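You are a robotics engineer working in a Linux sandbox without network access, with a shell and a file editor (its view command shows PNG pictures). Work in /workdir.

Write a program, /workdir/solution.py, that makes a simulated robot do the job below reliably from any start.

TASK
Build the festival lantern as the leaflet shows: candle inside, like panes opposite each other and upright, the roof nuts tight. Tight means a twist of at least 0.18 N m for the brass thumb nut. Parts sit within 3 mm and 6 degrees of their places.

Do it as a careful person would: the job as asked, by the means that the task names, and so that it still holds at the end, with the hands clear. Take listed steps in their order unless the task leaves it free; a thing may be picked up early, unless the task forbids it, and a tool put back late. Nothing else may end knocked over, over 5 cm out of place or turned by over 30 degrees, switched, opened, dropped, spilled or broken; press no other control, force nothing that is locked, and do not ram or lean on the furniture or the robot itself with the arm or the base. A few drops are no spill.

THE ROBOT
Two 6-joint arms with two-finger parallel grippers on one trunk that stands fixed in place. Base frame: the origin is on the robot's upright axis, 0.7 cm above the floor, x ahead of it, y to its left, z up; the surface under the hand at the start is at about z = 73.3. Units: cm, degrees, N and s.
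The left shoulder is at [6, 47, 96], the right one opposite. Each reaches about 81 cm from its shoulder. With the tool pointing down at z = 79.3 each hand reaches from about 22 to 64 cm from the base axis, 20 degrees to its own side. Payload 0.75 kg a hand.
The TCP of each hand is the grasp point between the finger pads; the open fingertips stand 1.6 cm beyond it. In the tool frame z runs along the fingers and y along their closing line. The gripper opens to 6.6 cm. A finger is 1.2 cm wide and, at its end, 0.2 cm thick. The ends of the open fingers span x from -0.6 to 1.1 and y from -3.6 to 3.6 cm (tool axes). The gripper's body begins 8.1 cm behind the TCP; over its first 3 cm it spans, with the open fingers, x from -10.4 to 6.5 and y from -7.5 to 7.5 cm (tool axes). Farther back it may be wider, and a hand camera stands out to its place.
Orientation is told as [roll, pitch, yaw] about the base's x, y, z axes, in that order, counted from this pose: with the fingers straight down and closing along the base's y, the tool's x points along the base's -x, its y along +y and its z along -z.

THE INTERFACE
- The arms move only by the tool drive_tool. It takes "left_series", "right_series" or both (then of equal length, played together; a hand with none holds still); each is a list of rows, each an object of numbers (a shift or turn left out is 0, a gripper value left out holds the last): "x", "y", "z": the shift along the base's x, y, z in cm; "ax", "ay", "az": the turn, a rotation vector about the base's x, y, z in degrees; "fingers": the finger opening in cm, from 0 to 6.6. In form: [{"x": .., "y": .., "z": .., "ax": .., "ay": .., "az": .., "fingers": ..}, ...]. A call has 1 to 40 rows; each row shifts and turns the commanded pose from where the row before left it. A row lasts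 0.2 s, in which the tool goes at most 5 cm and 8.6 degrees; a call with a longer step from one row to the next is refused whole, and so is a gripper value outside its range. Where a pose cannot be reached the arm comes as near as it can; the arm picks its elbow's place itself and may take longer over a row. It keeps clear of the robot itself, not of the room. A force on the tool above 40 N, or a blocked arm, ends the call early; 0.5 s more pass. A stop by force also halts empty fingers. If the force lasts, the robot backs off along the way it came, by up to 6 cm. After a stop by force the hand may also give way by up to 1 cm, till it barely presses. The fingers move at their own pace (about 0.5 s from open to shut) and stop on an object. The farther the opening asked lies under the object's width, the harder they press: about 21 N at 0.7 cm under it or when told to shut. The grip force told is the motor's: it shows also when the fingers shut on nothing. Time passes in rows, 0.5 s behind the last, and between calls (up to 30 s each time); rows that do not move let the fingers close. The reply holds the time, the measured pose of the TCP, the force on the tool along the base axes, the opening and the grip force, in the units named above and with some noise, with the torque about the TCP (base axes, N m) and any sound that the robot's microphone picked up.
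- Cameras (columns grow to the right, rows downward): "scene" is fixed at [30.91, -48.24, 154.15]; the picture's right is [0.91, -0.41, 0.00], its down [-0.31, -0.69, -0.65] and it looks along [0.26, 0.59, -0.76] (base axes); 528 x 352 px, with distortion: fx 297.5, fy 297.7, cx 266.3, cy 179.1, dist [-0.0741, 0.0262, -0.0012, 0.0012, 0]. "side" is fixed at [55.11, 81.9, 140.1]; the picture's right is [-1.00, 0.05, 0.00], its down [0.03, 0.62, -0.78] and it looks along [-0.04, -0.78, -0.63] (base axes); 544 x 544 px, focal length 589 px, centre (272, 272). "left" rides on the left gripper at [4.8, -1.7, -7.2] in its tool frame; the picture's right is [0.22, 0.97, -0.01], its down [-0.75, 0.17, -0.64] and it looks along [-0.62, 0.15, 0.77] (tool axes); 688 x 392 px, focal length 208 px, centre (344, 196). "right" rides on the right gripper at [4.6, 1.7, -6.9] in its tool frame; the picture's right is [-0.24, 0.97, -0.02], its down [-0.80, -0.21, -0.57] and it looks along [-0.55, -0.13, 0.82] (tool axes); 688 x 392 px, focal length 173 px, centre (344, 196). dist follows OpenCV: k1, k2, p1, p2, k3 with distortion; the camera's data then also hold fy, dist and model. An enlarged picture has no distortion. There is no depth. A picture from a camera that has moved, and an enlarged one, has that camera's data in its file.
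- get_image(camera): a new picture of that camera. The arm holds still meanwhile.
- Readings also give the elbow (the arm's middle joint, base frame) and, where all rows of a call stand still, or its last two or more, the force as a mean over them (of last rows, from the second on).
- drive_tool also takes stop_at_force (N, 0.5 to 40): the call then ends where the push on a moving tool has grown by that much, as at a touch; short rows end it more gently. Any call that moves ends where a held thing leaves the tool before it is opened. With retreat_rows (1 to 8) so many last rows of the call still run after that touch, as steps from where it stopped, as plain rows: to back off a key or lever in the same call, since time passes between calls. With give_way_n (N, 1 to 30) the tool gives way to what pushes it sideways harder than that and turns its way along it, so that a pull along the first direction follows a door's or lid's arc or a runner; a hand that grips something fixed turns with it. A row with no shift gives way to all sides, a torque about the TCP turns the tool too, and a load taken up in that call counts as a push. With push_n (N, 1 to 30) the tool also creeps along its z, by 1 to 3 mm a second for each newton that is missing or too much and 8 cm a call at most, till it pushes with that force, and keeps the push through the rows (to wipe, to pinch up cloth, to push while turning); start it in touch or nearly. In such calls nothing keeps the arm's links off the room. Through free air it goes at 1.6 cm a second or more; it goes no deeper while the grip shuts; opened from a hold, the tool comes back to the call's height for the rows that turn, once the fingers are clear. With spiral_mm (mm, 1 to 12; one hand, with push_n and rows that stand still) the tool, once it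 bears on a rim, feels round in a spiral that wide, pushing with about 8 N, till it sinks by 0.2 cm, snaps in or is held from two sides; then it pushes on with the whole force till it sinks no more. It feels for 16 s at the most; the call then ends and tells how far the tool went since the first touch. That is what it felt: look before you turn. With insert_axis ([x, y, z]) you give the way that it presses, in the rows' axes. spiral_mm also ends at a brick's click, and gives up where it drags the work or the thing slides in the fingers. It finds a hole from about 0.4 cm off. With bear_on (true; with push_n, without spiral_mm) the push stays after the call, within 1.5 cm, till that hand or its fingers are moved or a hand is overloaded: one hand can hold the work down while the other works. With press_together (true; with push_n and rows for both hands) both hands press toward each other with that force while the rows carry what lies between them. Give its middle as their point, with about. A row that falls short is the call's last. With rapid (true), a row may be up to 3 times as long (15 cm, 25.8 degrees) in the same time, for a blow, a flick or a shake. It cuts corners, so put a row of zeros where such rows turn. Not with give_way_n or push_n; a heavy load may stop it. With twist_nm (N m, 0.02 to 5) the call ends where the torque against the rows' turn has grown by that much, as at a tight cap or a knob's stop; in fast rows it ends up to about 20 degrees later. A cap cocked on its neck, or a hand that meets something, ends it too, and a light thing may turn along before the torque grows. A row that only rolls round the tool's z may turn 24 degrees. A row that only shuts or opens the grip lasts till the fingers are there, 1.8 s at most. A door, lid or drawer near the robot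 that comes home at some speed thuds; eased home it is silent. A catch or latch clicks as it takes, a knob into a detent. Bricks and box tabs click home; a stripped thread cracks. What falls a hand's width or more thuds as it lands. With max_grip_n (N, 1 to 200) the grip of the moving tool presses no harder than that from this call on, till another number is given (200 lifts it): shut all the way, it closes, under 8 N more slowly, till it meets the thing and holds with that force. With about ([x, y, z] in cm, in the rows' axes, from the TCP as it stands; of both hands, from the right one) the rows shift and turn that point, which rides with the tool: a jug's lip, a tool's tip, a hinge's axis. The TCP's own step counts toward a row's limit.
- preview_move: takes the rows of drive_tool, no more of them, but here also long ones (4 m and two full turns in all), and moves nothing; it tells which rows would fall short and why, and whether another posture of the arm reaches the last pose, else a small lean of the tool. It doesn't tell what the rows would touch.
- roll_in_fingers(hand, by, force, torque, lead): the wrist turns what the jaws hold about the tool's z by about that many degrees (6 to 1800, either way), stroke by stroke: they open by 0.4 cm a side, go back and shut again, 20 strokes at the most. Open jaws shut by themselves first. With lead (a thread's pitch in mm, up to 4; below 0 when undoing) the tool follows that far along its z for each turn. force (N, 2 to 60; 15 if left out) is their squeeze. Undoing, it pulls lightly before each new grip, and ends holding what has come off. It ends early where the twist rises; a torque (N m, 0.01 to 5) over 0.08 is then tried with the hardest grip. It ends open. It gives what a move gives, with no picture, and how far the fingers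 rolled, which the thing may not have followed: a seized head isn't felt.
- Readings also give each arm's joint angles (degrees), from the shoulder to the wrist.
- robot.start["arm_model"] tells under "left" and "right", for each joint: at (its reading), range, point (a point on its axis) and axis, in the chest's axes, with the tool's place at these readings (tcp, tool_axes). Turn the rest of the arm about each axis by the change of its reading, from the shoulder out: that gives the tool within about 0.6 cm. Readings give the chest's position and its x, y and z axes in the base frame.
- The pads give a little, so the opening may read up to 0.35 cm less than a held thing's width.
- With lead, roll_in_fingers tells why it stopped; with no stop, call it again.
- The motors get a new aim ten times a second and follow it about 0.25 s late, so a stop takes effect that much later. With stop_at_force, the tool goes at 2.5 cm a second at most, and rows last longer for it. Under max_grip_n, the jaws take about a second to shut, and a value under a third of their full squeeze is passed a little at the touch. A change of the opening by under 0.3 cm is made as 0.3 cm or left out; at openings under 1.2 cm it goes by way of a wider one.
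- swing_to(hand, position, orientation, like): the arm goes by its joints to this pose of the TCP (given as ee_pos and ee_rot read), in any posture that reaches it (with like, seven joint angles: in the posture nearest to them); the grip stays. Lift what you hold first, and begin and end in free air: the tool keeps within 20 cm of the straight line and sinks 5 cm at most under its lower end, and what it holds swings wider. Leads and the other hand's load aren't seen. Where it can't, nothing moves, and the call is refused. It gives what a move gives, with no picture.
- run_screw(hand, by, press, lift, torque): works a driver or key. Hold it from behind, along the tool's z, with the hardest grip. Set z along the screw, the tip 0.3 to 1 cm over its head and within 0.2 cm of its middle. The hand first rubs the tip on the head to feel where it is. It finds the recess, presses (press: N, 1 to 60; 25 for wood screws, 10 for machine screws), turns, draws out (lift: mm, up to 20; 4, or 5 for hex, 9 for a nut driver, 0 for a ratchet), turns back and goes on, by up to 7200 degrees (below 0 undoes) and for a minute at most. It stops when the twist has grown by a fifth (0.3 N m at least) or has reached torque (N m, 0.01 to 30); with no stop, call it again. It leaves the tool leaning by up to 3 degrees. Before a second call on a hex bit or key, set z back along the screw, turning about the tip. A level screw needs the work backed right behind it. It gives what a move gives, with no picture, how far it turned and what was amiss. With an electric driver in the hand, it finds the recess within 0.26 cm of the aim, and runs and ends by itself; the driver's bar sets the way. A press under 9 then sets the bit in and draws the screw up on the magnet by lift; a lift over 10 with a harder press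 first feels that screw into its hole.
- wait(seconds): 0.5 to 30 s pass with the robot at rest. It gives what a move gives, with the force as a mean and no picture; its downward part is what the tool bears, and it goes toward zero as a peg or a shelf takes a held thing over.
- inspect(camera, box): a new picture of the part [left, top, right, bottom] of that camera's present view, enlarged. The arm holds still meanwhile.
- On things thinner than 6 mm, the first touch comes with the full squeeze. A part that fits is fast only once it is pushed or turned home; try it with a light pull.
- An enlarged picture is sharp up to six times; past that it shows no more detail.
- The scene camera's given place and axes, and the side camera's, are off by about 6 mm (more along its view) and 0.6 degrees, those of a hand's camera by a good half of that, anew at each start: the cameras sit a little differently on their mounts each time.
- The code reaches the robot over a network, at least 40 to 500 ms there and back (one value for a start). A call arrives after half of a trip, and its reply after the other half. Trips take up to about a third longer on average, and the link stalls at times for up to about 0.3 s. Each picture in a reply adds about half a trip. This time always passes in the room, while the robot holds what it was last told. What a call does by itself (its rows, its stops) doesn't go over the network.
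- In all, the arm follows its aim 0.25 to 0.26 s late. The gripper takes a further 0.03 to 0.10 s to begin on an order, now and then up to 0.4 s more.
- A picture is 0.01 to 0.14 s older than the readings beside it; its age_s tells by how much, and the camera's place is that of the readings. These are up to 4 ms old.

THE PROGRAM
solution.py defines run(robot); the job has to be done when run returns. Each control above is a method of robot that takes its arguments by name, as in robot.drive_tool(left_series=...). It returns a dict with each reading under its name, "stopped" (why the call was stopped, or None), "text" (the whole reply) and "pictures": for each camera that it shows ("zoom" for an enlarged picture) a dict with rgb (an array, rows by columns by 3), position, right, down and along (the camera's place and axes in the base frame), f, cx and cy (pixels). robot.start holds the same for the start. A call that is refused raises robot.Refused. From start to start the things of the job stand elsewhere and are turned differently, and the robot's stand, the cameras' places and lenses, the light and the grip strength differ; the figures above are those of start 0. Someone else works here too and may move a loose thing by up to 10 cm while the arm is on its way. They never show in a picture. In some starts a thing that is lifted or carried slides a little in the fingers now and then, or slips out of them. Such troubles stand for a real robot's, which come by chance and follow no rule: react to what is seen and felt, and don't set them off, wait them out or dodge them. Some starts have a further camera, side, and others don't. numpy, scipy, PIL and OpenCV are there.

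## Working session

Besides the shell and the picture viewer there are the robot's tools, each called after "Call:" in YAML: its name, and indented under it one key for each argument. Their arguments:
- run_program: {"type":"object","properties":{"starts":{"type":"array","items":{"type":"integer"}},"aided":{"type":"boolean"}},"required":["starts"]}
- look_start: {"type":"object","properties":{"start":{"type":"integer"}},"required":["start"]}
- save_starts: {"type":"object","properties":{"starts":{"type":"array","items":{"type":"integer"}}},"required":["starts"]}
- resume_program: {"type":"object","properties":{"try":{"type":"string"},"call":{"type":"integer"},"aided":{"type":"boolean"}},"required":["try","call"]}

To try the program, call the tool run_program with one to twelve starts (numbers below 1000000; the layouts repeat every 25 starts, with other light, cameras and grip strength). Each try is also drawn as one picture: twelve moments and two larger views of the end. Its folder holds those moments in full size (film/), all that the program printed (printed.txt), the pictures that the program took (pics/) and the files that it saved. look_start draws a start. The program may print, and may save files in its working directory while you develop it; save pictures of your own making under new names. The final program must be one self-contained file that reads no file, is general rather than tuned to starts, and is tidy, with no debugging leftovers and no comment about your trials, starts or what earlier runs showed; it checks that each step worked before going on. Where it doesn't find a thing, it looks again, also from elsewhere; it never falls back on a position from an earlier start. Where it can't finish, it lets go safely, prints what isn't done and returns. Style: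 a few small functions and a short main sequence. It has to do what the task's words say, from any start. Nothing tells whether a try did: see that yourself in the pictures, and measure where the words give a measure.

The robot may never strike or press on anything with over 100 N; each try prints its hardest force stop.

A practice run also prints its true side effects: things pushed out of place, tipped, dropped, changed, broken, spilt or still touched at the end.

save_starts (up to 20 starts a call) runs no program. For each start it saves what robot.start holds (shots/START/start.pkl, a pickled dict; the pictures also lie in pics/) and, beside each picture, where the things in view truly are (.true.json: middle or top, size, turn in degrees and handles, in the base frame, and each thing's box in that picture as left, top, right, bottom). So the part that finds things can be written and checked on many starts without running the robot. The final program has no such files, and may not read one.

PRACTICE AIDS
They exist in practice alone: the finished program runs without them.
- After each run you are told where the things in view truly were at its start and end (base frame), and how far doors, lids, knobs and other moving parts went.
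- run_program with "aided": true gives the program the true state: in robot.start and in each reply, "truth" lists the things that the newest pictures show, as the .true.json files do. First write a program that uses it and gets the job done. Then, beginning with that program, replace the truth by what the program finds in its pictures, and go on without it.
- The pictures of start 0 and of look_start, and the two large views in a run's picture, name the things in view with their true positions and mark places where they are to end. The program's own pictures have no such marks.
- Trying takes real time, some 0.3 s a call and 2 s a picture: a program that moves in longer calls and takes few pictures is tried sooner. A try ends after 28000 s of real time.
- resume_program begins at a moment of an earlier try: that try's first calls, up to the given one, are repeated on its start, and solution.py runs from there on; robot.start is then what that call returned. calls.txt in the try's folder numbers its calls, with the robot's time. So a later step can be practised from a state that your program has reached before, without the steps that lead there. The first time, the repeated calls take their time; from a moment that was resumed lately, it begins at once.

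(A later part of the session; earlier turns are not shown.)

```bash
cd /workdir && cat src/i_work.py
```

```text
# ---------------------------------------------------------------- looking at the work

# How far a part may be from where it is thought to be: shift (3), turn (3) and scale.
STANDING, LEANING = np.array([(0.6, 0.6, 0.35, 0.3, 0.3, 3, 0), (0.6, 0.6, 0.35, 2.5, 0.3, 3, 0)])
CARRIED, PINCHED = np.array([(0.3, 0.3, 1.3, 4, 4, 2, 0), (0.3, 0.3, 0.5, 2, 2, 0, 0)])
RESTING, SEATED = np.array([(0.25, 0.25, 0.05, 0.2, 0.2, 1, 0), (0.15, 0.15, 0.5, 0.5, 0.5, 2, 0)])
DRAWN, FALLEN = np.array([(1.8, 1.8, 0.4, 0.3, 0.3, 10, 0), (0.6, 0.6, 0.6, 2.5, 2.5, 0.3, 0)])


def measure(bench, part, views, spread, least):
    """Brings a part's pose up to date; it must show at least the given share of its edges."""
    spread = spread * (1, 1, 1, 1, 1, part.shape.period > 0, 1)
    found, agreement = fit(part, views, spread, bench.parts)
    farther, better = fit(part, views, 3 * spread, bench.parts, 600)
    if better > agreement + 0.06:
        DEBUG("  WIDE", agreement, better)
        found, agreement = farther, better
    DEBUG("  measure", part.name, "%.2f" % agreement, step_between(pose(), inverse(part.pose) @ found.pose), found.pose[:3, 3])
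    if agreement < least:
        raise Failure(f"the {part.name} is not where it was")
    part.pose = found.pose


def tipped(bench, nut, views):
    """The pose of a nut that lies on its side or sits cocked on its stud; None if it is as it was thought to be."""
    guesses = [replace(nut, pivot=pose((0, 0, 0.8))).changed((0, 0, 0, *turn, 0, 0))
               for turn in [(0, 0), *disc(25, 12), *disc(90, 12)]]
    fits = [fit(guess, views, (0.6, 0.6, 0.5, 20, 20, 0, 0), [bench.lantern], 60) for guess in guesses]
    found, agreement = max(fits, key=lambda pair: pair[1])
    DEBUG("  tipped", fits[0][1], agreement, tilt_of(inverse(nut.pose) @ found.pose))
    if agreement > max(0.56, fits[0][1] + 0.04) and found.pose[:, 2] @ nut.pose[:, 2] < 0.96:
        return found.pose


def lookout(bench, arm, turn):
    """A pose in which the arm's camera sees the lantern between the fingertips, well clear of the other hand."""
    middle, eye = np.r_[bench.lantern.spot, bench.table + 13], arm.seat[:3, 3]
    other_hand = KDTree(carry(bench.other(arm).tool, [(0, 0, -8), (0, 0, -20)])[:, :2])
    for distance in range(34, 50):
        ahead = eye + distance * unit((-1.5, 0, 1.55) - eye)
        tool = hand_pose(middle, arm.bearing(middle) + turn * arm.sign, 22) @ pose(-ahead)
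        if other_hand.query(carry(tool, WRIST.edges[:, 0])[:, :2])[0].min() > 14:
            break
    return tool


def watch(bench, arm, *details, spread=STANDING):
    """Measures the lantern from two sides; gives these views and enlarged ones of the details (sets of points)."""
    lantern, arc = bench.lantern, [lookout(bench, arm, turn) for turn in np.linspace(10, -54, 9)]
    if length((arc[-1] - arm.tool)[:3, 3]) < length((arc[0] - arm.tool)[:3, 3]):
        arc.reverse()
    arm.travel(arc[0], bench.ceiling)
    views = [arm.look(points) for points in (lantern.corners, *details)]
    arm.follow([arm.posture(tool) for tool in arc[1:]])
    views += [arm.look(points) for points in (lantern.corners, *details)]
    lantern.pose = upright(lantern.pose[:3, 3], yaw_of(lantern.pose))
    measure(bench, lantern, views, spread, 0.3)
    return views


def sight(bench, arm, place):
    """Measures the load and the lantern together; gives the tool's pose that would put the load at the place.

    A nut shows well only to the hand that holds it, so then both hands have an equal say in the lantern's pose.
    """
    part, lantern = arm.load, bench.lantern
    part.pose = arm.tool @ arm.hold
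    if part.shape is NUT:
        watch(bench, bench.other(arm))
        views, watched = [arm.look(), arm.look(carry(bench.seat(place), part.shape.corners * 2.5))], lantern.pose
        measure(bench, lantern, views, RESTING, 0.3)
        lantern.pose = nudged(watched, step_between(watched, lantern.pose) / 2)
    else:
        views = watch(bench, bench.other(arm), np.r_[part.corners, part.corners - (0, 0, 4)])
    measure(bench, part, views, PINCHED if part.shape is NUT else CARRIED, 0.3 if part.shape is CANDLE else 0.42)
    arm.hold = inverse(arm.tool) @ part.pose
    DEBUG("  seen", step_between(bench.seat(place), part.pose))
    return bench.seat(place) @ inverse(arm.hold)


def seated(bench, name, place, play=0.0):
    """Whether a part of this name is seen at a place of the lantern, or up to `play` above it."""
    arm = max(bench.arms, key=lambda arm: length(arm.tool[:2, 3] - bench.lantern.spot))
    part = Part(name, KINDS[name].shape, bench.seat(place), bench.lantern.scale)
    views = watch(bench, arm, part.corners)
    rest = replace(bench.lantern, shape=built(bench.done))
    found, agreement = fit(replace(part, pose=bench.seat(place)), views, SEATED, [rest])
    DEBUG("  seated", name, agreement, step_between(bench.seat(place), found.pose))
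    x, y, z = (found.pose - bench.seat(place))[:3, 3]
    return agreement > 0.34 and np.hypot(x, y) < 0.3 and -0.4 < z < 0.3 + play


# ---------------------------------------------------------------- handling

STRAIGHT_REACH = 59  # how far from its shoulder an upright hand can still lift a pane
JAMMING_CANT = 9  # a pane that is gripped more askew than this jams in its rails


def sink(arm, goal, start, force=4.5):
    """Lowers the tool from over `start` above the goal in small steps till it bears; gives how far above that is."""
    height = start + 0.3
    while height > -0.7:
        arm.move(raised(goal, height), pace=0.25, free=height > start - 0.1)
        above = ((arm.tool - goal) @ arm.hold)[2, 3]
        DEBUG("   down", height, ((arm.tool - goal) @ arm.hold)[:3, 3], arm.push)
        if arm.push > force or height < min(above - 0.65, start - 0.1):
            break
        height -= np.clip(min(0.22 + (start - height) / 4, 0.6 * height), 0.3, 1.2)
    return above


def reach_for(bench, arm, part, grasp):
    """Closes in on a part from above, looking at it on the way, till the fingers stand beside it."""
    bench.park(bench.other(arm))
    views, over = [], raised(part.pose @ grasp, 8)
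    aside = min((over @ pose((5, y, 0)) for y in (5, -5)), key=lambda tool: abs(arm.distance(tool[:3, 3]) - 42))
    for tool in (arm.above(aside, bench.ceiling), over):
        arm.travel(tool, bench.ceiling)
        views.append(arm.look(part.corners))
    if part.shape is NUT and (true_pose := tipped(bench, part, views)) is not None:
        part.pose = true_pose
        set_aside(bench, part, [bench.lantern.spot])
        raise Failure("a nut had tipped and was stood up again")
    measure(bench, part, views, FALLEN if part.fallen else LEANING if part.shape is PANE else STANDING, 0.42)
    arm.move(raised(part.pose @ grasp, 3.2), pace=0.6, fingers=opening_for(part))
    measure(bench, part, [arm.look(part.corners)], RESTING, 0.47)
    for height in (2, 1.2, 0.5, 0):
        arm.move(raised(part.pose @ grasp, height))
        if arm.push > 12:
            raise Failure(f"the fingers met something above the {part.name}")
    DEBUG("  at grasp", step_between(part.pose @ grasp @ PAD, arm.tool @ PAD), arm.push)


def grip(arm, part):
    arm.set_fingers(0)
    DEBUG("  grip", part.name, arm.gap, KINDS[part.name].width * part.scale)
    if not -0.25 < arm.gap - KINDS[part.name].width * part.scale < 0.4:
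        raise Failure(f"the fingers missed the {part.name}")


def cant(tool, straight):
    """The turn that would make the tool's fingers close along the same line as in the straight pose."""
    sine = np.cross(tool[:3, 1], straight[:3, 1])
    return unit(sine) * np.degrees(np.arcsin(length(sine)))


def pick_up(bench, arm, part, grasp):
    """Grips a part and lifts it; a pane is first held lightly, so that it can settle between the pads."""
    reach_for(bench, arm, part, grasp)
    if part.shape is PANE:
        arm.set_fingers(0, squeeze=7)
    else:
        grip(arm, part)
    squared = nudged(arm.tool @ PAD, np.r_[0, 0, 0, cant(arm.tool, part.pose @ grasp)])
    straight_up = arm.line(arm.tool, raised(arm.tool, 2.5))
    arm.load, arm.hold = part, PAD @ inverse(squared) @ part.pose
    arm.hold[1, 3] = 0
    part.origin, part.pivot = part.pose, pose((inverse(arm.hold) @ PAD)[:3, 3])
    arm.follow(straight_up[1:], pace=0.5)
    grip(arm, part)


def let_go(arm, part):
    arm.set_fingers(opening_for(part))
    arm.load, arm.hold = None, PAD
    arm.move(raised(arm.tool, 4), pace=0.6)


def set_down(bench, arm, target):
    """Stands the load on the table."""
    part, goal = arm.load, target @ inverse(arm.hold)
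    arm.travel(raised(goal, 3), bench.ceiling)
    sink(arm, goal, 1.5)
    let_go(arm, part)
    part.pose = target


def set_aside(bench, part, keep_off):
    """Stands a part on a free spot from which it is easy to take; for a fallen one, not every spot will do.

    So near the table the hand cannot turn a fallen nut quite upright: it is set on its rim, and settles by itself.
    """
    stance = pose((0, 0, 0.85), (0, 42, 0)) if part.fallen and part.shape is NUT else pose()
    options = [(arm, part, spot @ stance) for arm in bench.arms
               for spot in free_spots(bench, arm, part, keep_off)[:None if part.fallen else 1]]
    arm, part, target, grasp = choose(bench, options, part.fallen * (bench.ceiling - bench.table))
    pick_up(bench, arm, part, grasp)
    set_down(bench, arm, target)


def slide(bench, arm, part, grasp, way):
    """Grips a part and slides it along a way on the table, in short steps from which the arm learns the pull."""
    reach_for(bench, arm, part, grasp)
    grip(arm, part)
    offset, free_sag = step_between(way[0], part.pose), arm.sag.copy()
    for at in way[1:]:
        part.pose = nudged(at, offset)
        arm.follow([arm.posture(part.pose @ grasp)], pace=0.5)
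        DEBUG("   dragged", step_between(part.pose @ grasp, arm.tool), arm.gap)
    arm.sag = free_sag
    let_go(arm, part)


def move_board(bench, goal):
    """Slides the board to a goal by the empty rails next to its middle."""
    board, step = bench.board, step_between(bench.board.pose, goal) * (1, 1, 0, 0, 0, 1)
    way = [nudged(board.pose, step * share) for share in np.linspace(0, 1, 10)]
    slot = min(SLOTS[1:3], key=lambda slot: carry(board.placed, (0, slot, 0))[0])
    _, arm, grasp = plan_hold(bench, board, (0.5, slot), way, bench.obstacles(board))
    if not arm:
        raise OutOfReach("no hand can slide the board")
    DEBUG("board", step, 180 - tilt_of(grasp), arm.posture(way[0] @ grasp))
    slide(bench, arm, board, grasp, way)
    bench.take_stock()
    if length(bench.board.spot - goal[:2, 3]) > 2:
        raise Failure("the board has not come along")


def draw_board(bench, arm, pane):
    """Draws the board toward the arm's shoulder, clear of the lantern, till the pane can be gripped straight."""
    board, pull = bench.board, max(3, arm.distance(pane.spot) - STRAIGHT_REACH)
    if bench.board_home is None:
        bench.board_home = board.pose
    shifts = carry(pose(turn=(0, 0, arm.bearing(pane.spot))), [(-pull, aside * arm.sign, 0) for aside in range(6)])
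    shift = max(shifts, key=lambda shift: min(3, BOARD.clearance(board.placed, bench.lantern.points - shift)))
    move_board(bench, pose(shift) @ board.pose)


def fetch(bench, name, place):
    """Picks up a part of this name so that it can go into a place on the lantern; gives the arm that has it."""
    parts = [part for part in bench.loose if part.name == name]
    if not parts:
        raise Failure(f"no {name} is to be seen")
    options, entry = list(itertools.product(bench.arms, parts, [bench.seat(place)])), KINDS[name].entry * parts[0].scale
    try:
        arm, part, _, grasp = choose(bench, options, entry)
    except OutOfReach:
        set_aside(bench, parts[0], [bench.lantern.spot])
        arm, part, _, grasp = choose(bench, options, entry)
    if length(cant(arm.eased(raised(part.pose @ grasp, 1)), part.pose @ grasp)) > JAMMING_CANT:
        with contextlib.suppress(OutOfReach):
            draw_board(bench, arm, part)
            return fetch(bench, name, place)
    pick_up(bench, arm, part, grasp)
    return arm


def dithered(goal, count, radius):
    """The count-th of some poses that are spread evenly round the goal."""
    return pose((radius * np.cos(2.4 * count), radius * np.sin(2.4 * count), 0)) @ goal


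def finds_stud(arm, goal):
    """Dabs the nut on the stud's end, first beside its hole and then ever wider round it, till it sinks lower."""
    heights = [sink(arm, goal @ pose((0, 0.5, 0)), 0.8)]
    for dab in range(9):
        heights.append(sink(arm, dithered(goal, dab, 0.08 * dab ** 0.5), 0.8))
        DEBUG("  dabs", np.array(heights))
        if heights[-1] < min(max(heights) - 0.14, 0.36):
            return True
    return False


def slides_in(arm, goal, entry):
    """Lowers the load; one that binds when well on its way could lift the lantern, so it goes on in a slack grip."""
    above = sink(arm, goal, entry + 0.3)
    if binds := 0.35 < above < entry - 2.8:
        arm.set_fingers(0, squeeze=2)
        DEBUG("  slack", above, arm.gap, arm.push)
        sink(arm, goal, above, force=9)
    return binds or above < 0.35


def insert(bench, arm, place):
    """Lowers the load into a place on the lantern, sighting anew whenever it does not go in."""
    part = arm.load
    entry, goal = KINDS[part.name].entry * part.scale, bench.seat(place) @ inverse(arm.hold)
    arm.travel(raised(goal, entry + 3), bench.ceiling)
    for attempt in range(8):
        arm.move(raised(goal, entry + 1.6))
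        arm.move(raised(goal, entry + 1.1))
        goal = dithered(sight(bench, arm, place), attempt, 0.1 * max(0, attempt - 1) ** 0.5)
        if finds_stud(arm, goal) if part.shape is NUT else slides_in(arm, goal, entry):
            bench.loose.remove(part)
            return let_go(arm, part)
    raise Failure(f"the {part.name} does not go in")


# ---------------------------------------------------------------- the steps of the job

THREAD, PITCH = 0.55, 0.1
FIRM, TIGHT = 0.24, 0.28  # twists in N m as the wrist reads them, which is with about 0.03 of its own friction


def drag(bench):
    """Clears the base's way of nuts and slides it by a rod."""
    arm, grasp, way, blocking = plan_drag(bench)
    for nut in blocking:
        set_aside(bench, nut, [at[:2, 3] for at in way])
    slide(bench, arm, bench.lantern, grasp, way)


def within_reach(bench):
    base = bench.lantern
    return (length(base.spot - STATION) < 13 and room_to_stand(base.pose, base.scale) > 0.2
            and walls_effort(bench, base.pose) <= max(LEANS))


def draw_near(bench):
    """Brings the base to where both hands reach all over it, and makes the two arms agree on its place."""
    if not within_reach(bench):
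        drag(bench)
    bench.stand_back()
    places = []
    for arm in bench.arms:
        watch(bench, arm, spread=DRAWN)
        places.append(bench.lantern.pose[:3, 3])
    for arm, place in zip(bench.arms, places):
        arm.correct(arm.errors + np.r_[np.zeros(12), np.mean(places, 0) - place])
    bench.lantern.pose[:3, 3] = np.mean(places, 0)
    if not within_reach(bench):
        raise Failure("the base has not come within reach")


def turn_hand(arm, middle, end, **how):
    """Turns the upright hand about the middle of its pads, to a heading that counts from the arm's direction."""
    start = wrapped(yaw_of(arm.tool @ FINGERS_DOWN) - arm.bearing(middle))
    headings = arm.bearing(middle) + np.linspace(start, end, int(abs(end - start) / 5) + 2)[1:]
    arm.follow([arm.posture(hand_pose(middle, heading) @ inverse(PAD)) for heading in headings], **how)


def stroke(arm, middle, heading):
    """Turns the nut clockwise till it is tight, the fingers slip or the wrist is at its end; gives the twist."""
    start, most = heading, 0
    while heading > -155 and most < TIGHT and (most < FIRM or arm.twist > most - 0.06):
        step = 13 if arm.twist < 0.1 and heading < start - 14 else 2.5
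        turn_hand(arm, middle, heading - step, pace=4, free=False)
        heading, most = heading - step, max(most, arm.twist)
        if arm.twist > 0.1: DEBUG("   twist", heading, arm.twist, arm.gap, arm.push, (arm.tool @ PAD)[:3, 3] - middle)
    DEBUG("   stroke", (arm.tool @ PAD)[:3, 3] - middle, arm.push, most)
    return most


def screw_down(bench, place, free_strokes):
    """Turns the nut that sits on a stud, stroke by stroke, till two strokes in a row have found it tight."""
    nut = Part("nut", NUT, bench.seat(raised(place, THREAD)), bench.lantern.scale)
    arm = bench.nearest(nut.spot)
    nut.pose = upright(nut.pose[:3, 3], arm.bearing(nut.spot))
    reach_for(bench, arm, nut, hand_pose((0, 0, 0.9), 0) @ inverse(PAD))
    middle, heading, twists = carry(nut.pose, (0, 0, 0.9)), 0, [0]
    for count in range(14):
        grip(arm, nut)
        if count < free_strokes:
            turn_hand(arm, middle, -160, pace=1.5, free=False)
        else:
            twists.append(stroke(arm, middle, heading))
        if min(twists[-2:]) >= FIRM:
            return let_go(arm, nut)
        arm.set_fingers(opening_for(nut))
        middle[2], heading = max(bench.seat(place)[2, 3] + 0.9, middle[2] - PITCH), 160
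        turn_hand(arm, middle + (0, 0, 0.4), heading, pace=1.5)
        turn_hand(arm, middle, heading)
    raise Failure("a nut does not come tight")


def mount_next(bench):
    """Builds in the leaflet's next part and checks that it sits; goes on from where an earlier go ended."""
    name, place = LEAFLET[bench.done]
    CHECKPOINT(bench, name)
    play = THREAD if name == "nut" else 0
    arm = next((arm for arm in bench.arms if arm.load), None)
    if afresh := arm or name not in bench.missing or not seated(bench, name, place, play):
        bench.lantern.shape = built(bench.done)
        insert(bench, arm or fetch(bench, name, raised(place, play)), raised(place, play))
    if name == "nut":
        screw_down(bench, place, 6 if afresh else 0)
    bench.lantern.shape = built(bench.done + 1)
    if not seated(bench, name, place):
        raise Failure(f"the {name} does not sit in its place")
    bench.done += 1


def tidy_up(bench):
    """Puts the board back if it was drawn near, and takes the hands away."""
    if bench.board_home is not None:
        move_board(bench, bench.board_home)
    bench.stand_back()


def persist(bench, step):
    """Does a step; after a mishap it takes stock of the table again and has another go."""
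    for go in range(6):
        try:
            if go or not bench.board:
                bench.take_stock()
            return step(bench)
        except bench.mishaps as mishap:
            print(f"Mishap: {mishap}.")
    raise Failure("one step went wrong too often")


def give_up(bench):
    """Puts back what the hands hold and tells what is not done."""
    print("Not built in:", ", ".join(name for name, _ in LEAFLET[bench.done:]))
    with contextlib.suppress(*bench.mishaps):
        bench.stand_back()
        for arm in (arm for arm in bench.arms if arm.load):
            set_down(bench, arm, arm.load.origin)
            bench.park(arm)


def run(robot):
    bench = Bench(robot)
    try:
        persist(bench, draw_near)
        for _ in LEAFLET:
            persist(bench, mount_next)
        persist(bench, tidy_up)
    except Failure:
        give_up(bench)
```

```bash
cd /workdir && cat src/a_core.py src/b_arm.py
```

```text
"""Builds the festival lantern with two soft arms and their hand cameras.

Poses are 4 x 4 matrices in the base frame; lengths are in cm and angles in degrees.
"""
import contextlib
import copy
import itertools
from collections import Counter
from dataclasses import dataclass, field, replace
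from functools import cached_property

import cv2
import numpy as np
from scipy import fft, ndimage, sparse
from scipy.spatial import ConvexHull, KDTree
from scipy.spatial.transform import Rotation


class Failure(Exception):
    """A step that could not be done."""


class OutOfReach(Failure):
    """A move that no hand can make."""


# ---------------------------------------------------------------- poses and fitting

def pose(shift=(0, 0, 0), turn=(0, 0, 0)):
    matrix = np.eye(4)
    matrix[:3, :3] = cv2.Rodrigues(np.radians(np.asarray(turn, float)))[0]
    matrix[:3, 3] = shift
    return matrix


def frame(axes, origin):
    return pose(origin, Rotation.from_matrix(np.transpose(axes)).as_rotvec(degrees=True))


def upright(position, yaw=0.0):
    return pose(position, (0, 0, yaw))


def raised(matrix, height):
    return pose((0, 0, height)) @ matrix


def inverse(matrix):
    return np.linalg.inv(matrix)


def carry(matrix, points):
    return np.asarray(points, float) @ matrix[:3, :3].T + matrix[:3, 3]


def nudged(matrix, step):
    """The pose shifted by step[:3] and turned about its own origin by step[3:]."""
    return pose(matrix[:3, 3] + step[:3], step[3:6]) @ pose(-matrix[:3, 3]) @ matrix


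def step_between(start, end):
    turn = Rotation.from_matrix(end[:3, :3] @ start[:3, :3].T).as_rotvec(degrees=True)
    return np.r_[end[:3, 3] - start[:3, 3], turn]


def yaw_of(matrix):
    return np.degrees(np.arctan2(matrix[1, 0], matrix[0, 0]))


def tilt_of(matrix):
    return np.degrees(np.arccos(np.clip(matrix[2, 2], -1, 1)))


def wrapped(angle, period=360):
    return (angle + period / 2) % period - period / 2


def length(vectors):
    return np.linalg.norm(vectors, axis=-1)


def unit(vectors):
    return vectors / (length(vectors)[..., None] + 1e-12)


FINGERS_DOWN = pose(turn=(0, 180, 0))


def hand_pose(position, heading, lean=0.0, roll=0.0):
    """Fingers down, then leaning so that they point a little along the heading."""
    return upright(position, heading) @ pose(turn=(0, -lean, 0)) @ pose(turn=(0, 0, roll)) @ FINGERS_DOWN


def slopes(function, x, step=1e-3):
    """The value of a function and its Jacobian."""
    value = function(x)
    return value, np.stack([(function(x + d) - value) / step for d in np.eye(len(x)) * step], -1)


def fit_step(x, misfit, jacobian, weights, spread):
    """One weighted Gauss-Newton step on unknowns that lie within about `spread` of zero."""
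    normal = jacobian.T @ (jacobian * weights[:, None]) + np.diag(spread ** -2.0)
    return x - np.linalg.solve(normal, jacobian.T @ (misfit * weights) + x * spread ** -2.0)


# ---------------------------------------------------------------- the arms

class Chain:
    """The kinematics of one arm: waist, shoulder, elbow, forearm roll, wrist and hand roll."""

    def __init__(self, start, side):
        model = start["arm_model"][side]
        shoulder, elbow, wrist = np.array(model["point"])[[1, 3, 5]]
        self.shoulder = shoulder + start["chest position"]
        self.upper, self.fore, self.hand = length(np.diff([shoulder, elbow, wrist, model["tcp"]], axis=0))
        self.crook = np.degrees(np.arctan2(length((elbow - shoulder)[:2]), (elbow - shoulder)[2])) - model["at"][1]
        self.limits = np.delete(model["range"], 2, axis=0)

    def forward(self, angles):
        waist, shoulder, elbow, forearm, wrist, roll = angles
        return (upright(self.shoulder, waist) @ pose(turn=(0, shoulder + self.crook, 0))
                @ pose((0, 0, self.upper), (0, elbow - self.crook, 0)) @ upright((0, 0, self.fore), forearm)
                @ pose(turn=(0, wrist, 0)) @ upright((0, 0, self.hand), roll))

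    def forearm(self, angles):
        """Points from the elbow to the wrist."""
        upper_arm = upright(self.shoulder, angles[0]) @ pose(turn=(0, angles[1] + self.crook, 0))
        return np.linspace(carry(upper_arm, (0, 0, self.upper)), carry(self.forward(angles), (0, 0, -self.hand)), 12)

    def solve(self, tool):
        """The joint angles, elbow up, for a pose of the tool; out of reach, those of the stretched arm."""
        x, y, z = wrist = carry(tool, (0, 0, -self.hand)) - self.shoulder
        bend = np.arccos(min(1, (wrist @ wrist - self.upper ** 2 - self.fore ** 2) / (2 * self.upper * self.fore)))
        rise = np.arctan2(np.hypot(x, y), z) - np.arctan2(np.sin(bend), self.upper / self.fore + np.cos(bend))
        waist, rise, bend = np.degrees([np.arctan2(y, x), rise, bend])
        hand = pose(turn=(0, -rise - bend, 0)) @ pose(turn=(0, 0, -waist)) @ tool
        forearm = wrapped(np.degrees(np.arctan2(hand[1, 2], hand[0, 2])), 180)
        hand = pose(turn=(0, 0, -forearm)) @ hand
        pitch, roll = np.degrees(np.arctan2([hand[0, 2], hand[1, 0]], [hand[2, 2], hand[1, 1]]))
        return np.array([waist, rise - self.crook, bend + self.crook, forearm, pitch, roll])

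    def allows(self, angles):
        """Whether a posture keeps off the joints' ends, the stretched elbow and the straight wrist."""
        return (angles[2] > 30 and abs(angles[3]) < 75 and angles[4] > 10
                and np.all((angles > self.limits[:, 0] + 3) & (angles < self.limits[:, 1] - 3)))


def camera_pose(picture):
    return frame([picture["right"], picture["down"], picture["along"]], picture["position"])


class View:
    """A picture from a hand's camera."""

    def __init__(self, arm, picture):
        self.arm, self.gap, self.rgb = arm, arm.gap, np.ascontiguousarray(picture["rgb"])
        self.focal, self.centre = picture["f"], np.array([picture["cx"], picture["cy"]])
        self.angles = arm.chain.solve(camera_pose(picture) @ inverse(arm.told_seat))
        self.camera = arm.camera(self.angles)
        self.size = np.array(self.rgb.shape[1::-1])

    @property
    def tool(self):
        return self.camera @ inverse(self.arm.seat)

    def project(self, points):
        local = carry(inverse(self.camera), points)
        return local[..., :2] / np.maximum(local[..., 2:], 0.5) * self.focal + self.centre - 0.5

    def lay(self, pixels, z):
        """Where the pixels' rays meet the level z."""
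        rays = np.c_[(pixels + 0.5 - self.centre) / self.focal, np.ones(len(pixels))] @ self.camera[:3, :3].T
        return self.camera[:2, 3] + rays[:, :2] * (z - self.camera[2, 3]) / np.minimum(rays[:, 2:], -1e-3)

    def shows(self, pixels, margin=2):
        return np.all((pixels > margin) & (pixels < self.size - 1 - margin), axis=-1)

    @cached_property
    def edges(self):
        """The picture's edge points, to be looked up by place and direction, and how marked each is."""
        smooth = cv2.GaussianBlur(np.sqrt(self.rgb + np.float32(8)), (0, 0), 0.7 + self.focal / 1500)
        dx, dy = cv2.Scharr(smooth, -1, 1, 0) / 32, cv2.Scharr(smooth, -1, 0, 1) / 32
        dx, dy = (2 * d - d.mean(2, keepdims=True) for d in (dx, dy))
        tensor = ((dx + 1j * dy) ** 2).sum(2)
        strength = np.sqrt(np.abs(tensor))
        floor = max(0.03, 3 * np.median(strength))
        row, column = np.nonzero(strength > floor)
        angle = np.angle(tensor[row, column]) / 2
        pixels, normals = np.c_[column, row], np.c_[np.cos(angle), np.sin(angle)]
        before, peak, after = (ndimage.map_coordinates(strength, (pixels + k * normals).T[::-1], order=1)
                               for k in (-1, 0, 1))
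        keep = (peak > before) & (peak > after)
        shift = (after - before)[keep] / (4 * peak - 2 * before - 2 * after)[keep]
        points = pixels[keep] + shift[:, None] * normals[keep]
        return KDTree(self.keyed(points, normals[keep])), np.minimum(1, np.sqrt(peak[keep] / (4 * floor)))

    def keyed(self, pixels, normals):
        x, y = normals[..., :1], normals[..., 1:]
        return np.concatenate([pixels, (x * x - y * y) * self.focal / 80, 2 * x * y * self.focal / 80], -1)


class Arm:
    """One arm: goes to true poses in spite of the sag and the friction of its joints.

    `hold` is the pose of its load in the tool's frame; without a load, that of the middle of the pads.
    """

    def __init__(self, robot, side):
        self.robot, self.side, self.sign = robot, side, 1 if side == "left" else -1
        self.chain = Chain(robot.start, side)
        self.lens = robot.start["pictures"][side]
        model = robot.start["arm_model"][side]
        tool = frame(model["tool_axes"], np.add(model["tcp"], robot.start["chest position"]))
        self.told_seat = inverse(tool) @ camera_pose(self.lens)
        self.correct(np.zeros(15))
        self.note(robot.start)
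        self.sag = np.array([0, -0.8, -0.6, 0, 0, 0])
        self.friction = np.array([0.1, 0.72, 0.35, 0.1, 0.1, 0.1])
        self.load, self.hold = None, PAD
        self.renew_order()

    def correct(self, errors):
        """Takes into account the errors of the joints' zeros, of the camera's seat and of the arm's place."""
        self.errors = errors
        self.zeros, self.seat = errors[:6], pose(errors[6:9], errors[9:12]) @ self.told_seat
        middle = hand_pose((48, 25 * self.sign, 95), 0)
        slip = self.chain.forward(self.chain.solve(middle) + self.zeros) - middle
        self.place = pose(errors[12:] - slip[:3, 3])

    def note(self, reply):
        turn = Rotation.from_euler("xyz", reply[f"{self.side}_ee_rot"], degrees=True).as_rotvec(degrees=True)
        self.angles = self.chain.solve(pose(reply[f"{self.side}_ee_pos"], turn) @ FINGERS_DOWN)
        self.gap, self.reply = reply[f"{self.side}_finger_gap"], reply
        self.push, self.twist = reply[f"{self.side}_ft_force"][2], reply[f"{self.side}_wrist_torque"][2]

    @property
    def tool(self):
        return self.place @ self.chain.forward(self.angles + self.zeros)

    def camera(self, angles):
        return self.place @ self.chain.forward(angles + self.zeros) @ self.seat

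    def bearing(self, point):
        return np.degrees(np.arctan2(point[1] - self.chain.shoulder[1], point[0] - self.chain.shoulder[0]))

    def distance(self, point):
        return length(point[:2] - self.chain.shoulder[:2])

    def posture(self, goal):
        """The joints' readings that truly put the tool at the goal."""
        return self.chain.solve(inverse(self.place) @ goal) - self.zeros

    def eased(self, goal, most=45):
        """The goal, tipped toward the shoulder about the load's foot till it is within reach; else None."""
        foot = (goal @ self.hold)[:3, 3]
        hinge = upright(foot, self.bearing(foot))
        tipped = (hinge @ pose(turn=(0, -angle, 0)) @ inverse(hinge) @ goal for angle in range(most + 1))
        return next((tool for tool in tipped if self.chain.allows(self.posture(tool))), None)

    def renew_order(self):
        """Gives the arm an absolute order where it stands, for the rows of later calls to count from."""
        self.order = self.angles + self.sag
        goal = self.chain.forward(self.order) @ FINGERS_DOWN
        turn = Rotation.from_matrix(goal[:3, :3]).as_euler("xyz", degrees=True)
        self.note(self.robot.swing_to(hand=self.side, position=goal[:3, 3].tolist(), orientation=turn.tolist()))

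    def drive(self, orders, fingers=None, **options):
        """Sends joint orders as rows of tool steps."""
        leap = np.abs(orders[0] - self.order).max()
        orders = [*np.linspace(self.order, orders[0], int(leap / 3) + 2)[1:], *orders[1:]]
        for first in range(0, len(orders), 40):
            part = orders[first:first + 40]
            tools = [self.chain.forward(order) for order in [self.order, *part]]
            rows = [dict(zip(("x", "y", "z", "ax", "ay", "az"), step_between(a, b).tolist()))
                    for a, b in zip(tools, tools[1:])]
            if fingers is not None:
                rows[0]["fingers"] = float(min(fingers, OPEN))
            self.note(self.robot.drive_tool(**{f"{self.side}_series": rows}, **options))
            self.order = np.array(part[-1])
            TRACE(self, rows, None)
            if why := self.reply["stopped"] or np.abs(self.order - self.angles)[:5].max() > 10 and "it was held up":
                self.renew_order()
                raise Failure(f"the {self.side} arm was stopped: {why}")

    def set_fingers(self, opening, squeeze=200):
        self.drive([self.order], opening, max_grip_n=squeeze)

    def follow(self, postures, pace=1.3, fingers=None, free=True):
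        """Glides through the postures, leading each joint by its friction; in free air it learns the sag."""
        path = np.array([self.angles, *postures])
        tools = [self.chain.forward(angles) for angles in path]
        steps = np.array([step_between(a, b) for a, b in zip(tools, tools[1:])])
        cost = np.r_[0, np.cumsum(np.maximum(length(steps[:, :3]) / 1.9, length(steps[:, 3:]) / 3.6) + 1e-6)]
        count = int(cost[-1] / pace) + 4
        timing = (1 - np.cos(np.linspace(0, np.pi, count + 1))) / 2 * cost[-1]
        aims = np.transpose([np.interp(timing, cost, joint) for joint in path.T])
        ways = np.tanh(np.diff(aims, axis=0) / np.diff(timing)[:, None] * min(cost[-1], 1) / 0.08)
        self.drive(aims[1:] + self.sag + self.friction * ways, fingers)
        if free:
            self.sag += 0.4 * np.clip(path[-1] - self.angles, -1.5, 1.5)

    def line(self, start, goal):
        """The postures along a straight way."""
        step = step_between(start, goal)
        count = int(max(length(step[:3]), length(step[3:]) / 4)) + 2
        tools = [self.eased(nudged(start, step * share)) for share in np.linspace(0, 1, count)]
        if any(tool is None for tool in tools):
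            raise Failure(f"the {self.side} hand cannot reach {goal[:3, 3].round()}")
        return [self.posture(tool) for tool in tools]

    def move(self, goal, pace=0.35, **how):
        self.follow(self.line(self.tool, goal)[1:], pace, **how)

    def above(self, tool, ceiling):
        lowest = min((tool @ self.hold)[2, 3], carry(tool, WRIST.corners)[:, 2].min() + 1)
        return raised(tool, max(0, ceiling - lowest))

    def travel(self, goal, ceiling):
        """Rises till the load is above the ceiling, swings over the goal and comes down to it; an empty hand opens."""
        if length(step_between(self.tool, goal)) < 3:
            return
        top, over = self.above(self.tool, ceiling), self.above(goal, ceiling)
        descent = self.line(over, goal)
        if top[2, 3] > self.tool[2, 3] + 0.5:
            self.move(top, pace=0.9)
        self.follow(np.linspace(self.angles, descent[0], 30)[1:], fingers=None if self.load else OPEN)
        if over[2, 3] > goal[2, 3]:
            self.follow(descent[1:], pace=0.9)

    def look(self, around=None):
        """A new picture; enlarged to the given points, if any."""
        if around is not None:
            local = carry(inverse(self.camera(self.angles)), around)
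            pixels = local[:, :2] / np.maximum(local[:, 2:], 0.5) * self.lens["f"] + [self.lens["cx"], self.lens["cy"]]
            size = np.array(self.lens["rgb"].shape[1::-1])
            low, high = np.clip([pixels.min(0) - 8, pixels.max(0) + 8], 0, size)
            half = size / 2 * max(0.2, *((high - low) / size))
            if half[0] < 0.45 * size[0]:
                middle = np.clip((low + high) / 2, half, size - half)
                box = [int(round(v)) for v in (*(middle - half), *(middle + half))]
                return View(self, self.robot.inspect(camera=self.side, box=box)["pictures"]["zoom"])
        return View(self, self.robot.get_image(camera=self.side)["pictures"][self.side])

    def stand(self, station, ceiling):
        """Goes above the ceiling to a station that is given for the left hand and mirrored for the right."""
        x, y, z, heading, lean, roll = station
        goal = hand_pose((x, y * self.sign, z), heading * self.sign, lean, roll * self.sign)
        self.travel(self.above(goal, ceiling), ceiling)


OPEN, PAD = 6.6, pose((0.37, 0, 1))
PARK = (30, 44, 102, 0, 20, 0)
STATIONS = [(44, 50, 101, -15, 20, -15), (58, 50, 100, -50, 20, -40), (59, 34, 100, -15, 20, 10),
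            (46, 32, 101, 20, 5, 0), (51, 17, 100, 15, 28, 55), (36, 20, 99, 10, 22, 0), (49, 7, 100, -35, 32, 15),
            (38, 1, 99, -30, 30, 35), (28, 10, 104, -45, 5, 0), (42, 27, 99, -30, 35, 0),
            (50, 26, 100, -70, 10, -45), (36, 24, 100, -100, 5, 0), (24, 22, 100, -45, 5, 0),
            (28, 36, 100, -60, -5, 0), PARK]
```

```bash
cd /workdir && cat src/d_shapes.py src/e_fit.py src/f_find.py
```

```text
# ---------------------------------------------------------------- shapes

def box(x, y=None):
    return np.array([(1, -1), (1, 1), (-1, 1), (-1, -1)]) * (x, x if y is None else y)


def disc(radius, sides=24, phase=0.0):
    angles = (np.arange(sides) + phase) * 2 * np.pi / sides
    return radius * np.c_[np.cos(angles), np.sin(angles)]


class Solid:
    """A body spanned by outlines at rising heights.

    Its `edges` are rows of: point, direction, the normals of the two faces that meet there.
    Its `planes` bound its convex hull; a hollow one is a bore, which hides nothing.
    """

    def __init__(self, *levels, at=(0, 0), hollow=False, spacing=0.4):
        rings = np.array([np.c_[outline + np.array(at), np.full(len(outline), z)] for outline, z in levels])
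        rings = rings[:, ::-1] if hollow else rings
        ahead = np.roll(rings, -1, 1)
        sides = unit(np.cross(ahead[:-1] - rings[:-1], rings[1:] - rings[:-1]))
        up = np.broadcast_to([0.0, 0, 1], sides[:1].shape)
        faces = np.concatenate([-up, sides, up])
        across = np.stack([rings, ahead, faces[:-1], faces[1:]], 2).reshape(-1, 4, 3)
        along = np.stack([rings[:-1], rings[1:], np.roll(sides, 1, 1), sides], 2).reshape(-1, 4, 3)
        edges = []
        for a, b, first, second in across[-len(rings[0]):] if hollow else np.concatenate([across, along]):
            count = max(1, round(length(b - a) / spacing))
            edges += [(a + (b - a) * (k + 0.5) / count, unit(b - a), first, second) for k in range(count)]
        self.edges, self.corners = np.array(edges), rings.reshape(-1, 3)
        self.planes = None if hollow else np.unique(ConvexHull(self.corners).equations.round(5), axis=0)


class Shape:
    """Solids that look the same after a turn by `period` (0 if round) and have a telling rim at the height `rim`."""

    def __init__(self, *solids, rim=0.0, period=0):
        self.rim, self.period = rim, period
        self.edges = np.concatenate([solid.edges for solid in solids])
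        self.corners = np.concatenate([solid.corners for solid in solids])
        self.hulls = [solid.planes for solid in solids if solid.planes is not None]
        self.height, self.radius = self.corners[:, 2].max(), length(self.corners[:, :2]).max()

    def moved(self, at):
        shape = copy.copy(self)
        shape.edges, shape.corners = self.edges @ at[:3, :3].T, carry(at, self.corners)
        shape.edges[:, 0] += at[:3, 3]
        shape.hulls = [planes @ inverse(at) for planes in self.hulls]
        return shape

    def joined(self, other, at):
        """This shape with another one built on at the given pose."""
        both, other = copy.copy(self), other.moved(at)
        both.edges, both.corners = np.r_[self.edges, other.edges], np.r_[self.corners, other.corners]
        both.hulls = self.hulls + other.hulls
        return both

    def clearance(self, placed, points):
        """About how far the nearest of the points lies outside this shape, so placed."""
        local = carry(inverse(placed), points).T
        return min((planes[:, :3] @ local + planes[:, 3:]).max(0).min(initial=99) for planes in self.hulls)

    def hides(self, placed, eye, points, margin=-0.03):
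        """Which points this shape, so placed, hides from the eye."""
        eye, points = carry(inverse(placed), eye), carry(inverse(placed), points)
        hidden = np.zeros(len(points), bool)
        for planes in self.hulls:
            rates = planes[:, :3] @ (points - eye).T + 1e-9
            crossings = (margin - planes @ np.r_[eye, 1])[:, None] / rates
            hidden |= np.where(rates < 0, crossings, 0).max(0) < np.where(rates > 0, crossings, 1).min(0)
        return hidden


# The parts at their usual size; the lantern's scale is measured.
RODS, FLOOR, POST_HEIGHT, EAVES, SLOTS = box(5.5), 2.2, 11.5, 0.6, (-9, -3, 3, 9)
GROOVED = np.concatenate([np.array([(1.1, -1.1), (1.1, -0.25), (0.7, -0.25), (0.7, 0.25), (1.1, 0.25)])
                          @ pose(turn=(0, 0, -angle))[:2, :2] for angle in range(0, 360, 90)])
BASE = Shape(Solid((box(7.8), 0), (box(7.8), 1.1), (box(7.2), FLOOR)),
             Solid((disc(2.42), FLOOR), (disc(2.42), 3.1)), Solid((disc(2.12), FLOOR), (disc(2.12), 3.1), hollow=True),
             *[Solid((box(0.4), FLOOR), (box(0.4), 12.85), (box(0.27), 13.5), at=rod) for rod in RODS],
             *[Solid((disc(0.3, 12), 13.5), (disc(0.3, 12), 15.05), (disc(0.21, 12), 15.2), at=rod, spacing=0.15)
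               for rod in RODS], rim=FLOOR, period=90)
POST = Shape(Solid((GROOVED, 0), (GROOVED, POST_HEIGHT), spacing=0.2),
             Solid((box(0.43), 0), (box(0.43), POST_HEIGHT), hollow=True, spacing=0.2), rim=POST_HEIGHT, period=90)
PANE = Shape(Solid((box(4.72, 0.2), 0), (box(4.72, 0.2), 11.4), spacing=0.2), rim=11.4, period=180)
CANDLE = Shape(Solid((disc(1.88, 32), 0), (disc(1.88, 32), 5.5)),
               Solid((disc(0.3, 12), 5.5), (disc(0.43, 12), 6.2), (disc(0.08, 12), 7.3)), rim=5.5)
ROOF = Shape(Solid((box(7.8), 0), (box(7.8), EAVES)),
             *[Solid((disc(0.37, 12), 0), (disc(0.37, 12), EAVES), at=rod, hollow=True) for rod in RODS],
             Solid((disc(4.1, 8, 0.5), EAVES), (disc(4.1, 8, 0.5), 0.87)),
             Solid((disc(1.12), 3.85), (disc(1.12), 5.45), (disc(0.98), 5.75), (disc(0.6), 5.95), (disc(0.1), 6)),
             rim=EAVES, period=90)
NUT = Shape(Solid((disc(1.25, 32), 0), (disc(1.25, 32), 1.2), (disc(0.6, 32), 1.72), (disc(0.1, 32), 1.85)), rim=1.2)
BOARD = Shape(Solid((box(11.5, 12), 0), (box(11.5, 12), 1)),
              *[Solid((box(5.3, 0.35), 1), (box(5.3, 0.35), 2.5), at=(4.5, slot + side))
                for slot in SLOTS for side in (-0.6, 0.6)], rim=1, period=360)
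FINGER = Shape(Solid((box(1.87, 0.9) + (0, 1.35), -3.4), (box(0.5, 0.05) + (0.37, 0.05), 1.55)),
               Solid((box(3.5, 2.5) + (-1, 3), -9), (box(2.65, 1.1) + (0.15, 1.65), -5),
                     (box(2.3, 1) + (0.3, 1.45), -3.8)))
WRIST = Shape(Solid((box(9, 8) - (2, 0), -20), (box(9, 8) - (2, 0), -8)),
              Solid((box(2.5, 4.3) + (5, 0), -8), (box(2.5, 4.3) + (5, 0), -5.3)))
STAND_EDGE = np.linspace((18, -60, 83), (18, 60, 83), 240)  # the front of the slab that carries the arms


# ---------------------------------------------------------------- fitting shapes to pictures

@dataclass(eq=False)
class Part:
    """A thing of the job; its pose is that of the middle of its foot."""

    name: str
    shape: Shape
    pose: np.ndarray
    scale: float = 1.0
    pivot: np.ndarray = field(default_factory=pose)
    origin: np.ndarray = None

    @property
    def placed(self):
        return self.pose * [self.scale, self.scale, self.scale, 1]

    def changed(self, step):
        """Shifted, turned and grown by the seven numbers of the step, which count in the pivot's axes."""
        change = self.pivot @ pose(step[:3], step[3:6]) @ inverse(self.pivot)
        return replace(self, pose=self.pose @ change, scale=self.scale + step[6])

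    @property
    def corners(self):
        return carry(self.placed, self.shape.corners)

    @property
    def points(self):
        return carry(self.placed, self.shape.edges[::2, 0])

    @property
    def spot(self):
        return self.pose[:2, 3]

    @property
    def fallen(self):
        return self.pose[2, 2] < 0.5

    def excludes(self, other):
        """Whether this part leaves the other no room; the board may lie under any part, only its rails take room."""
        foot = (*other.spot, self.pose[2, 3] + (2.5 if self.shape is BOARD else 0.3))
        return other.shape is not BOARD and self.shape.clearance(self.placed, [foot]) < 1.1


def finger_poses(gap):
    return [np.diag([1, side, 1, 1]) @ pose((0, gap / 2, 0)) for side in (1, -1)]


def behind_fingers(view, points):
    return np.any([FINGER.hides(view.tool @ finger, view.camera[:3, 3], points, 0.1)
                   for finger in finger_poses(view.gap)], axis=0)


class Outline:
    """The edges of a part that one view can show, and how they move in its picture with a step of the part."""

    def __init__(self, part, view, others, most):
        eye, chance = view.camera[:3, 3], np.random.default_rng(0)
        point, direction, first, second = part.shape.edges.transpose(1, 0, 2)
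        sight = unit(carry(inverse(part.placed), eye) - point)
        facing = np.sort([(first * sight).sum(1), (second * sight).sum(1)], axis=0)
        seen = (facing[1] > 0) & ((facing[0] < 0) | ((first * second).sum(1) < 0.75))
        world = carry(part.placed, point)
        seen &= view.shows(view.project(world)) & (length(np.cross(sight, direction)) > chance.random(len(seen)))
        seen[seen] = ~behind_fingers(view, world[seen])
        for other in [part, *others]:
            seen[seen] = ~other.shape.hides(other.placed, eye, world[seen])
        chosen = chance.permutation(np.flatnonzero(seen))[:most]
        self.view, self.pixel = view, length(world[chosen] - eye) / view.focal
        self.pixels, self.slopes = slopes(lambda step: view.project(carry(part.changed(step).placed, point[chosen])),
                                          np.zeros(7))
        ahead = view.project(carry(part.placed, (point + 0.01 * direction)[chosen]))
        self.normals = unit(ahead - self.pixels)[:, ::-1] * (1, -1)

    def match(self, steps, tolerance):
        """After each step, for each edge: the way to the picture's nearest like edge, its slopes, and how it fits."""
        pixels = self.pixels[:, None] + (self.slopes @ steps.T).transpose(0, 2, 1)
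        normals = np.broadcast_to(self.normals[:, None], pixels.shape)
        tree, marked = self.view.edges
        apart, nearest = tree.query(self.view.keyed(pixels, normals), eps=0.3)
        width = np.maximum(tolerance / self.pixel, 0.7)[:, None]
        across = ((tree.data[nearest, :2] - pixels) * normals).sum(2) / width
        loose = apart / (2 * width + self.view.focal / 250)
        rates = np.einsum("nk,nkj->nj", self.normals, self.slopes) / width
        return across, rates, marked[nearest] / (1 + across ** 2 + loose ** 4)


def polish(outlines, steps, centre, spread, tolerances):
    """Lets the steps lay the outlines on the pictures' edges; gives the best one and the share of edges it meets."""
    for tolerance in tolerances:
        across, rates, fits = map(np.concatenate, zip(*(outline.match(steps, tolerance) for outline in outlines)))
        best = np.argsort(-fits.sum(0))[:1 + len(steps) // 2]
        weighted = (0.3 * fits.T[best, None]) ** 2 * rates.T
        pull = weighted @ across.T[best, :, None] + ((centre - steps[best]) / spread ** 2)[..., None]
        steps = steps[best] + np.linalg.solve(weighted @ rates + np.diag(spread ** -2), pull)[..., 0]
    return steps[0], fits[:, best[0]].sum() / (len(fits) + 5)


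def fit(part, views, spread, others=(), tries=300):
    """The part as the views show it, within about `spread` of its present pose, and the share of its edges seen."""
    spread, centre = np.maximum(spread, 1e-4), np.zeros(7)
    others = [other for other in others if other is not part]
    for most, count, reach, tolerances in [(300, tries, 1, (0.3, 0.25, 0.2, 0.15, 0.1, 0.07, 0.05, 0.05)),
                                           (600, tries // 8, 0.4, (0.15, 0.1, 0.07, 0.05, 0.05)),
                                           (2000, 1, 0, (0.06, 0.04, 0.03, 0.03, 0.05))]:
        outlines = [Outline(part, view, others, most // len(views)) for view in views]
        steps = np.random.default_rng(0).uniform(-reach, reach, (count, 7)) * spread
        step, agreement = polish(outlines, steps * np.tanh(np.arange(count) / 5)[:, None], centre, spread, tolerances)
        part, centre = part.changed(step), centre - step
    return part, agreement


# ---------------------------------------------------------------- finding parts

CELL, MAP_CORNER, MAP_CELLS = 0.25, np.array([18, -64]), (256, 512)


def spectrum_of_strokes(points, directions, weights):
    """Draws short strokes on a map of the table, as doubled angles, and gives the map's Fourier transform."""
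    drawing = np.zeros(MAP_CELLS, np.complex64)
    cells = np.round(points / CELL).astype(int) % MAP_CELLS
    np.add.at(drawing, tuple(cells.T), weights * (unit(directions) @ [1, 1j]) ** 2)
    return fft.fft2(drawing)


def level_edges(views, z):
    """The edges of all views laid on the level z, where those that truly lie at that level add up."""
    strokes = []
    for view in views:
        tree, marked = view.edges
        pixels, angle = tree.data[:, :2], np.arctan2(tree.data[:, 3], tree.data[:, 2]) / 2
        points = view.lay(pixels, z)
        directions = view.lay(pixels + np.c_[-np.sin(angle), np.cos(angle)], z) - points
        mapped = np.all((points > MAP_CORNER) & ((points - MAP_CORNER) / CELL < MAP_CELLS), axis=1)
        strokes.append((points - MAP_CORNER, directions, mapped * marked * np.minimum(length(directions), 0.15)))
    return ndimage.fourier_gaussian(spectrum_of_strokes(*map(np.concatenate, zip(*strokes))), 0.7)


def likely_places(part, views, feet, scales, count):
    """The poses, with the foot at one of the given heights, in which the part's rim meets the most edges."""
    shape = part.shape
    rim = shape.edges[np.isclose(shape.edges[:, 0, 2], shape.rim)]
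    guesses, best, chosen = [], np.zeros(MAP_CELLS), np.zeros(MAP_CELLS, int)
    for foot, scale in itertools.product(feet, scales):
        edges = level_edges(views, foot + shape.rim * scale)
        for yaw in yaw_of(part.pose) - shape.period / 2 + np.arange(0, shape.period or 1, 3):
            points, directions = carry(pose(turn=(0, 0, yaw)), rim[:, :2])[..., :2].transpose(1, 0, 2)
            score = fft.ifft2(edges * spectrum_of_strokes(points * scale, directions, 1).conj()).real
            chosen[score > best], best = len(guesses), np.maximum(best, score)
            guesses.append((foot, scale, yaw))
    peaks = np.argwhere(best == ndimage.maximum_filter(best, 13))
    for cell in peaks[np.argsort(-best[tuple(peaks.T)])[:count]]:
        foot, scale, yaw = guesses[chosen[tuple(cell)]]
        yield replace(part, pose=upright((*(MAP_CORNER + cell * CELL), foot), yaw), scale=scale,
                      pivot=pose((0, 0, shape.rim)))


def best_views(part, views, count=8):
    """The views that show the most of a part from nearest."""
    def worth(view):
        corners = part.corners[::max(1, len(part.corners) // 20)]
        seen = view.shows(view.project(corners)) & ~behind_fingers(view, corners)
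        return seen.mean() / length(corners - view.camera[:3, 3]).mean()
    return sorted(views, key=worth)[-count:]


def find(part, views, feet, scales, most=1, others=(), slope=0.3, least=0.32):
    """Up to so many parts of this kind, apart from the others, that show at least the given share of their edges."""
    spread = (0.3, 0.3, 0.3, 2 if part.shape is PANE else 0.3, slope, 4, 0.02 * (len(scales) > 1))
    sure, likely = [], []
    for guess in likely_places(part, views, feet, scales, 90):
        if len(sure) < most and not any(other.excludes(guess) for other in [*others, *sure]):
            guess, agreement = fit(guess, best_views(guess, views), spread, others, 40)
            DEBUG("find", part.name, guess.pose[:3, 3], agreement)
            likely.append((agreement, guess))
            sure += [guess] * (agreement > least + 0.08).item()
    for agreement, guess in sorted(likely, key=lambda pair: -pair[0]):
        if agreement > least and not any(other.excludes(guess) for other in sure):
            sure.append(guess)
    return sure[:most]


def is_red(pane, views):
    """Whether the upper margin of a pane is red rather than yellow."""
    margin = carry(pane.placed, [(x, 0, 11.1) for x in range(-4, 5)])
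    colours = []
    for view in best_views(pane, views):
        pixels = view.project(margin)
        column, row = pixels[view.shows(pixels) & ~behind_fingers(view, margin)].round().astype(int).T
        colours += list(view.rgb[row, column] + 1.0)
    red, green, _ = np.transpose(colours)
    DEBUG("colour", np.median(green / red))
    return np.median(green / red) < 0.65
```

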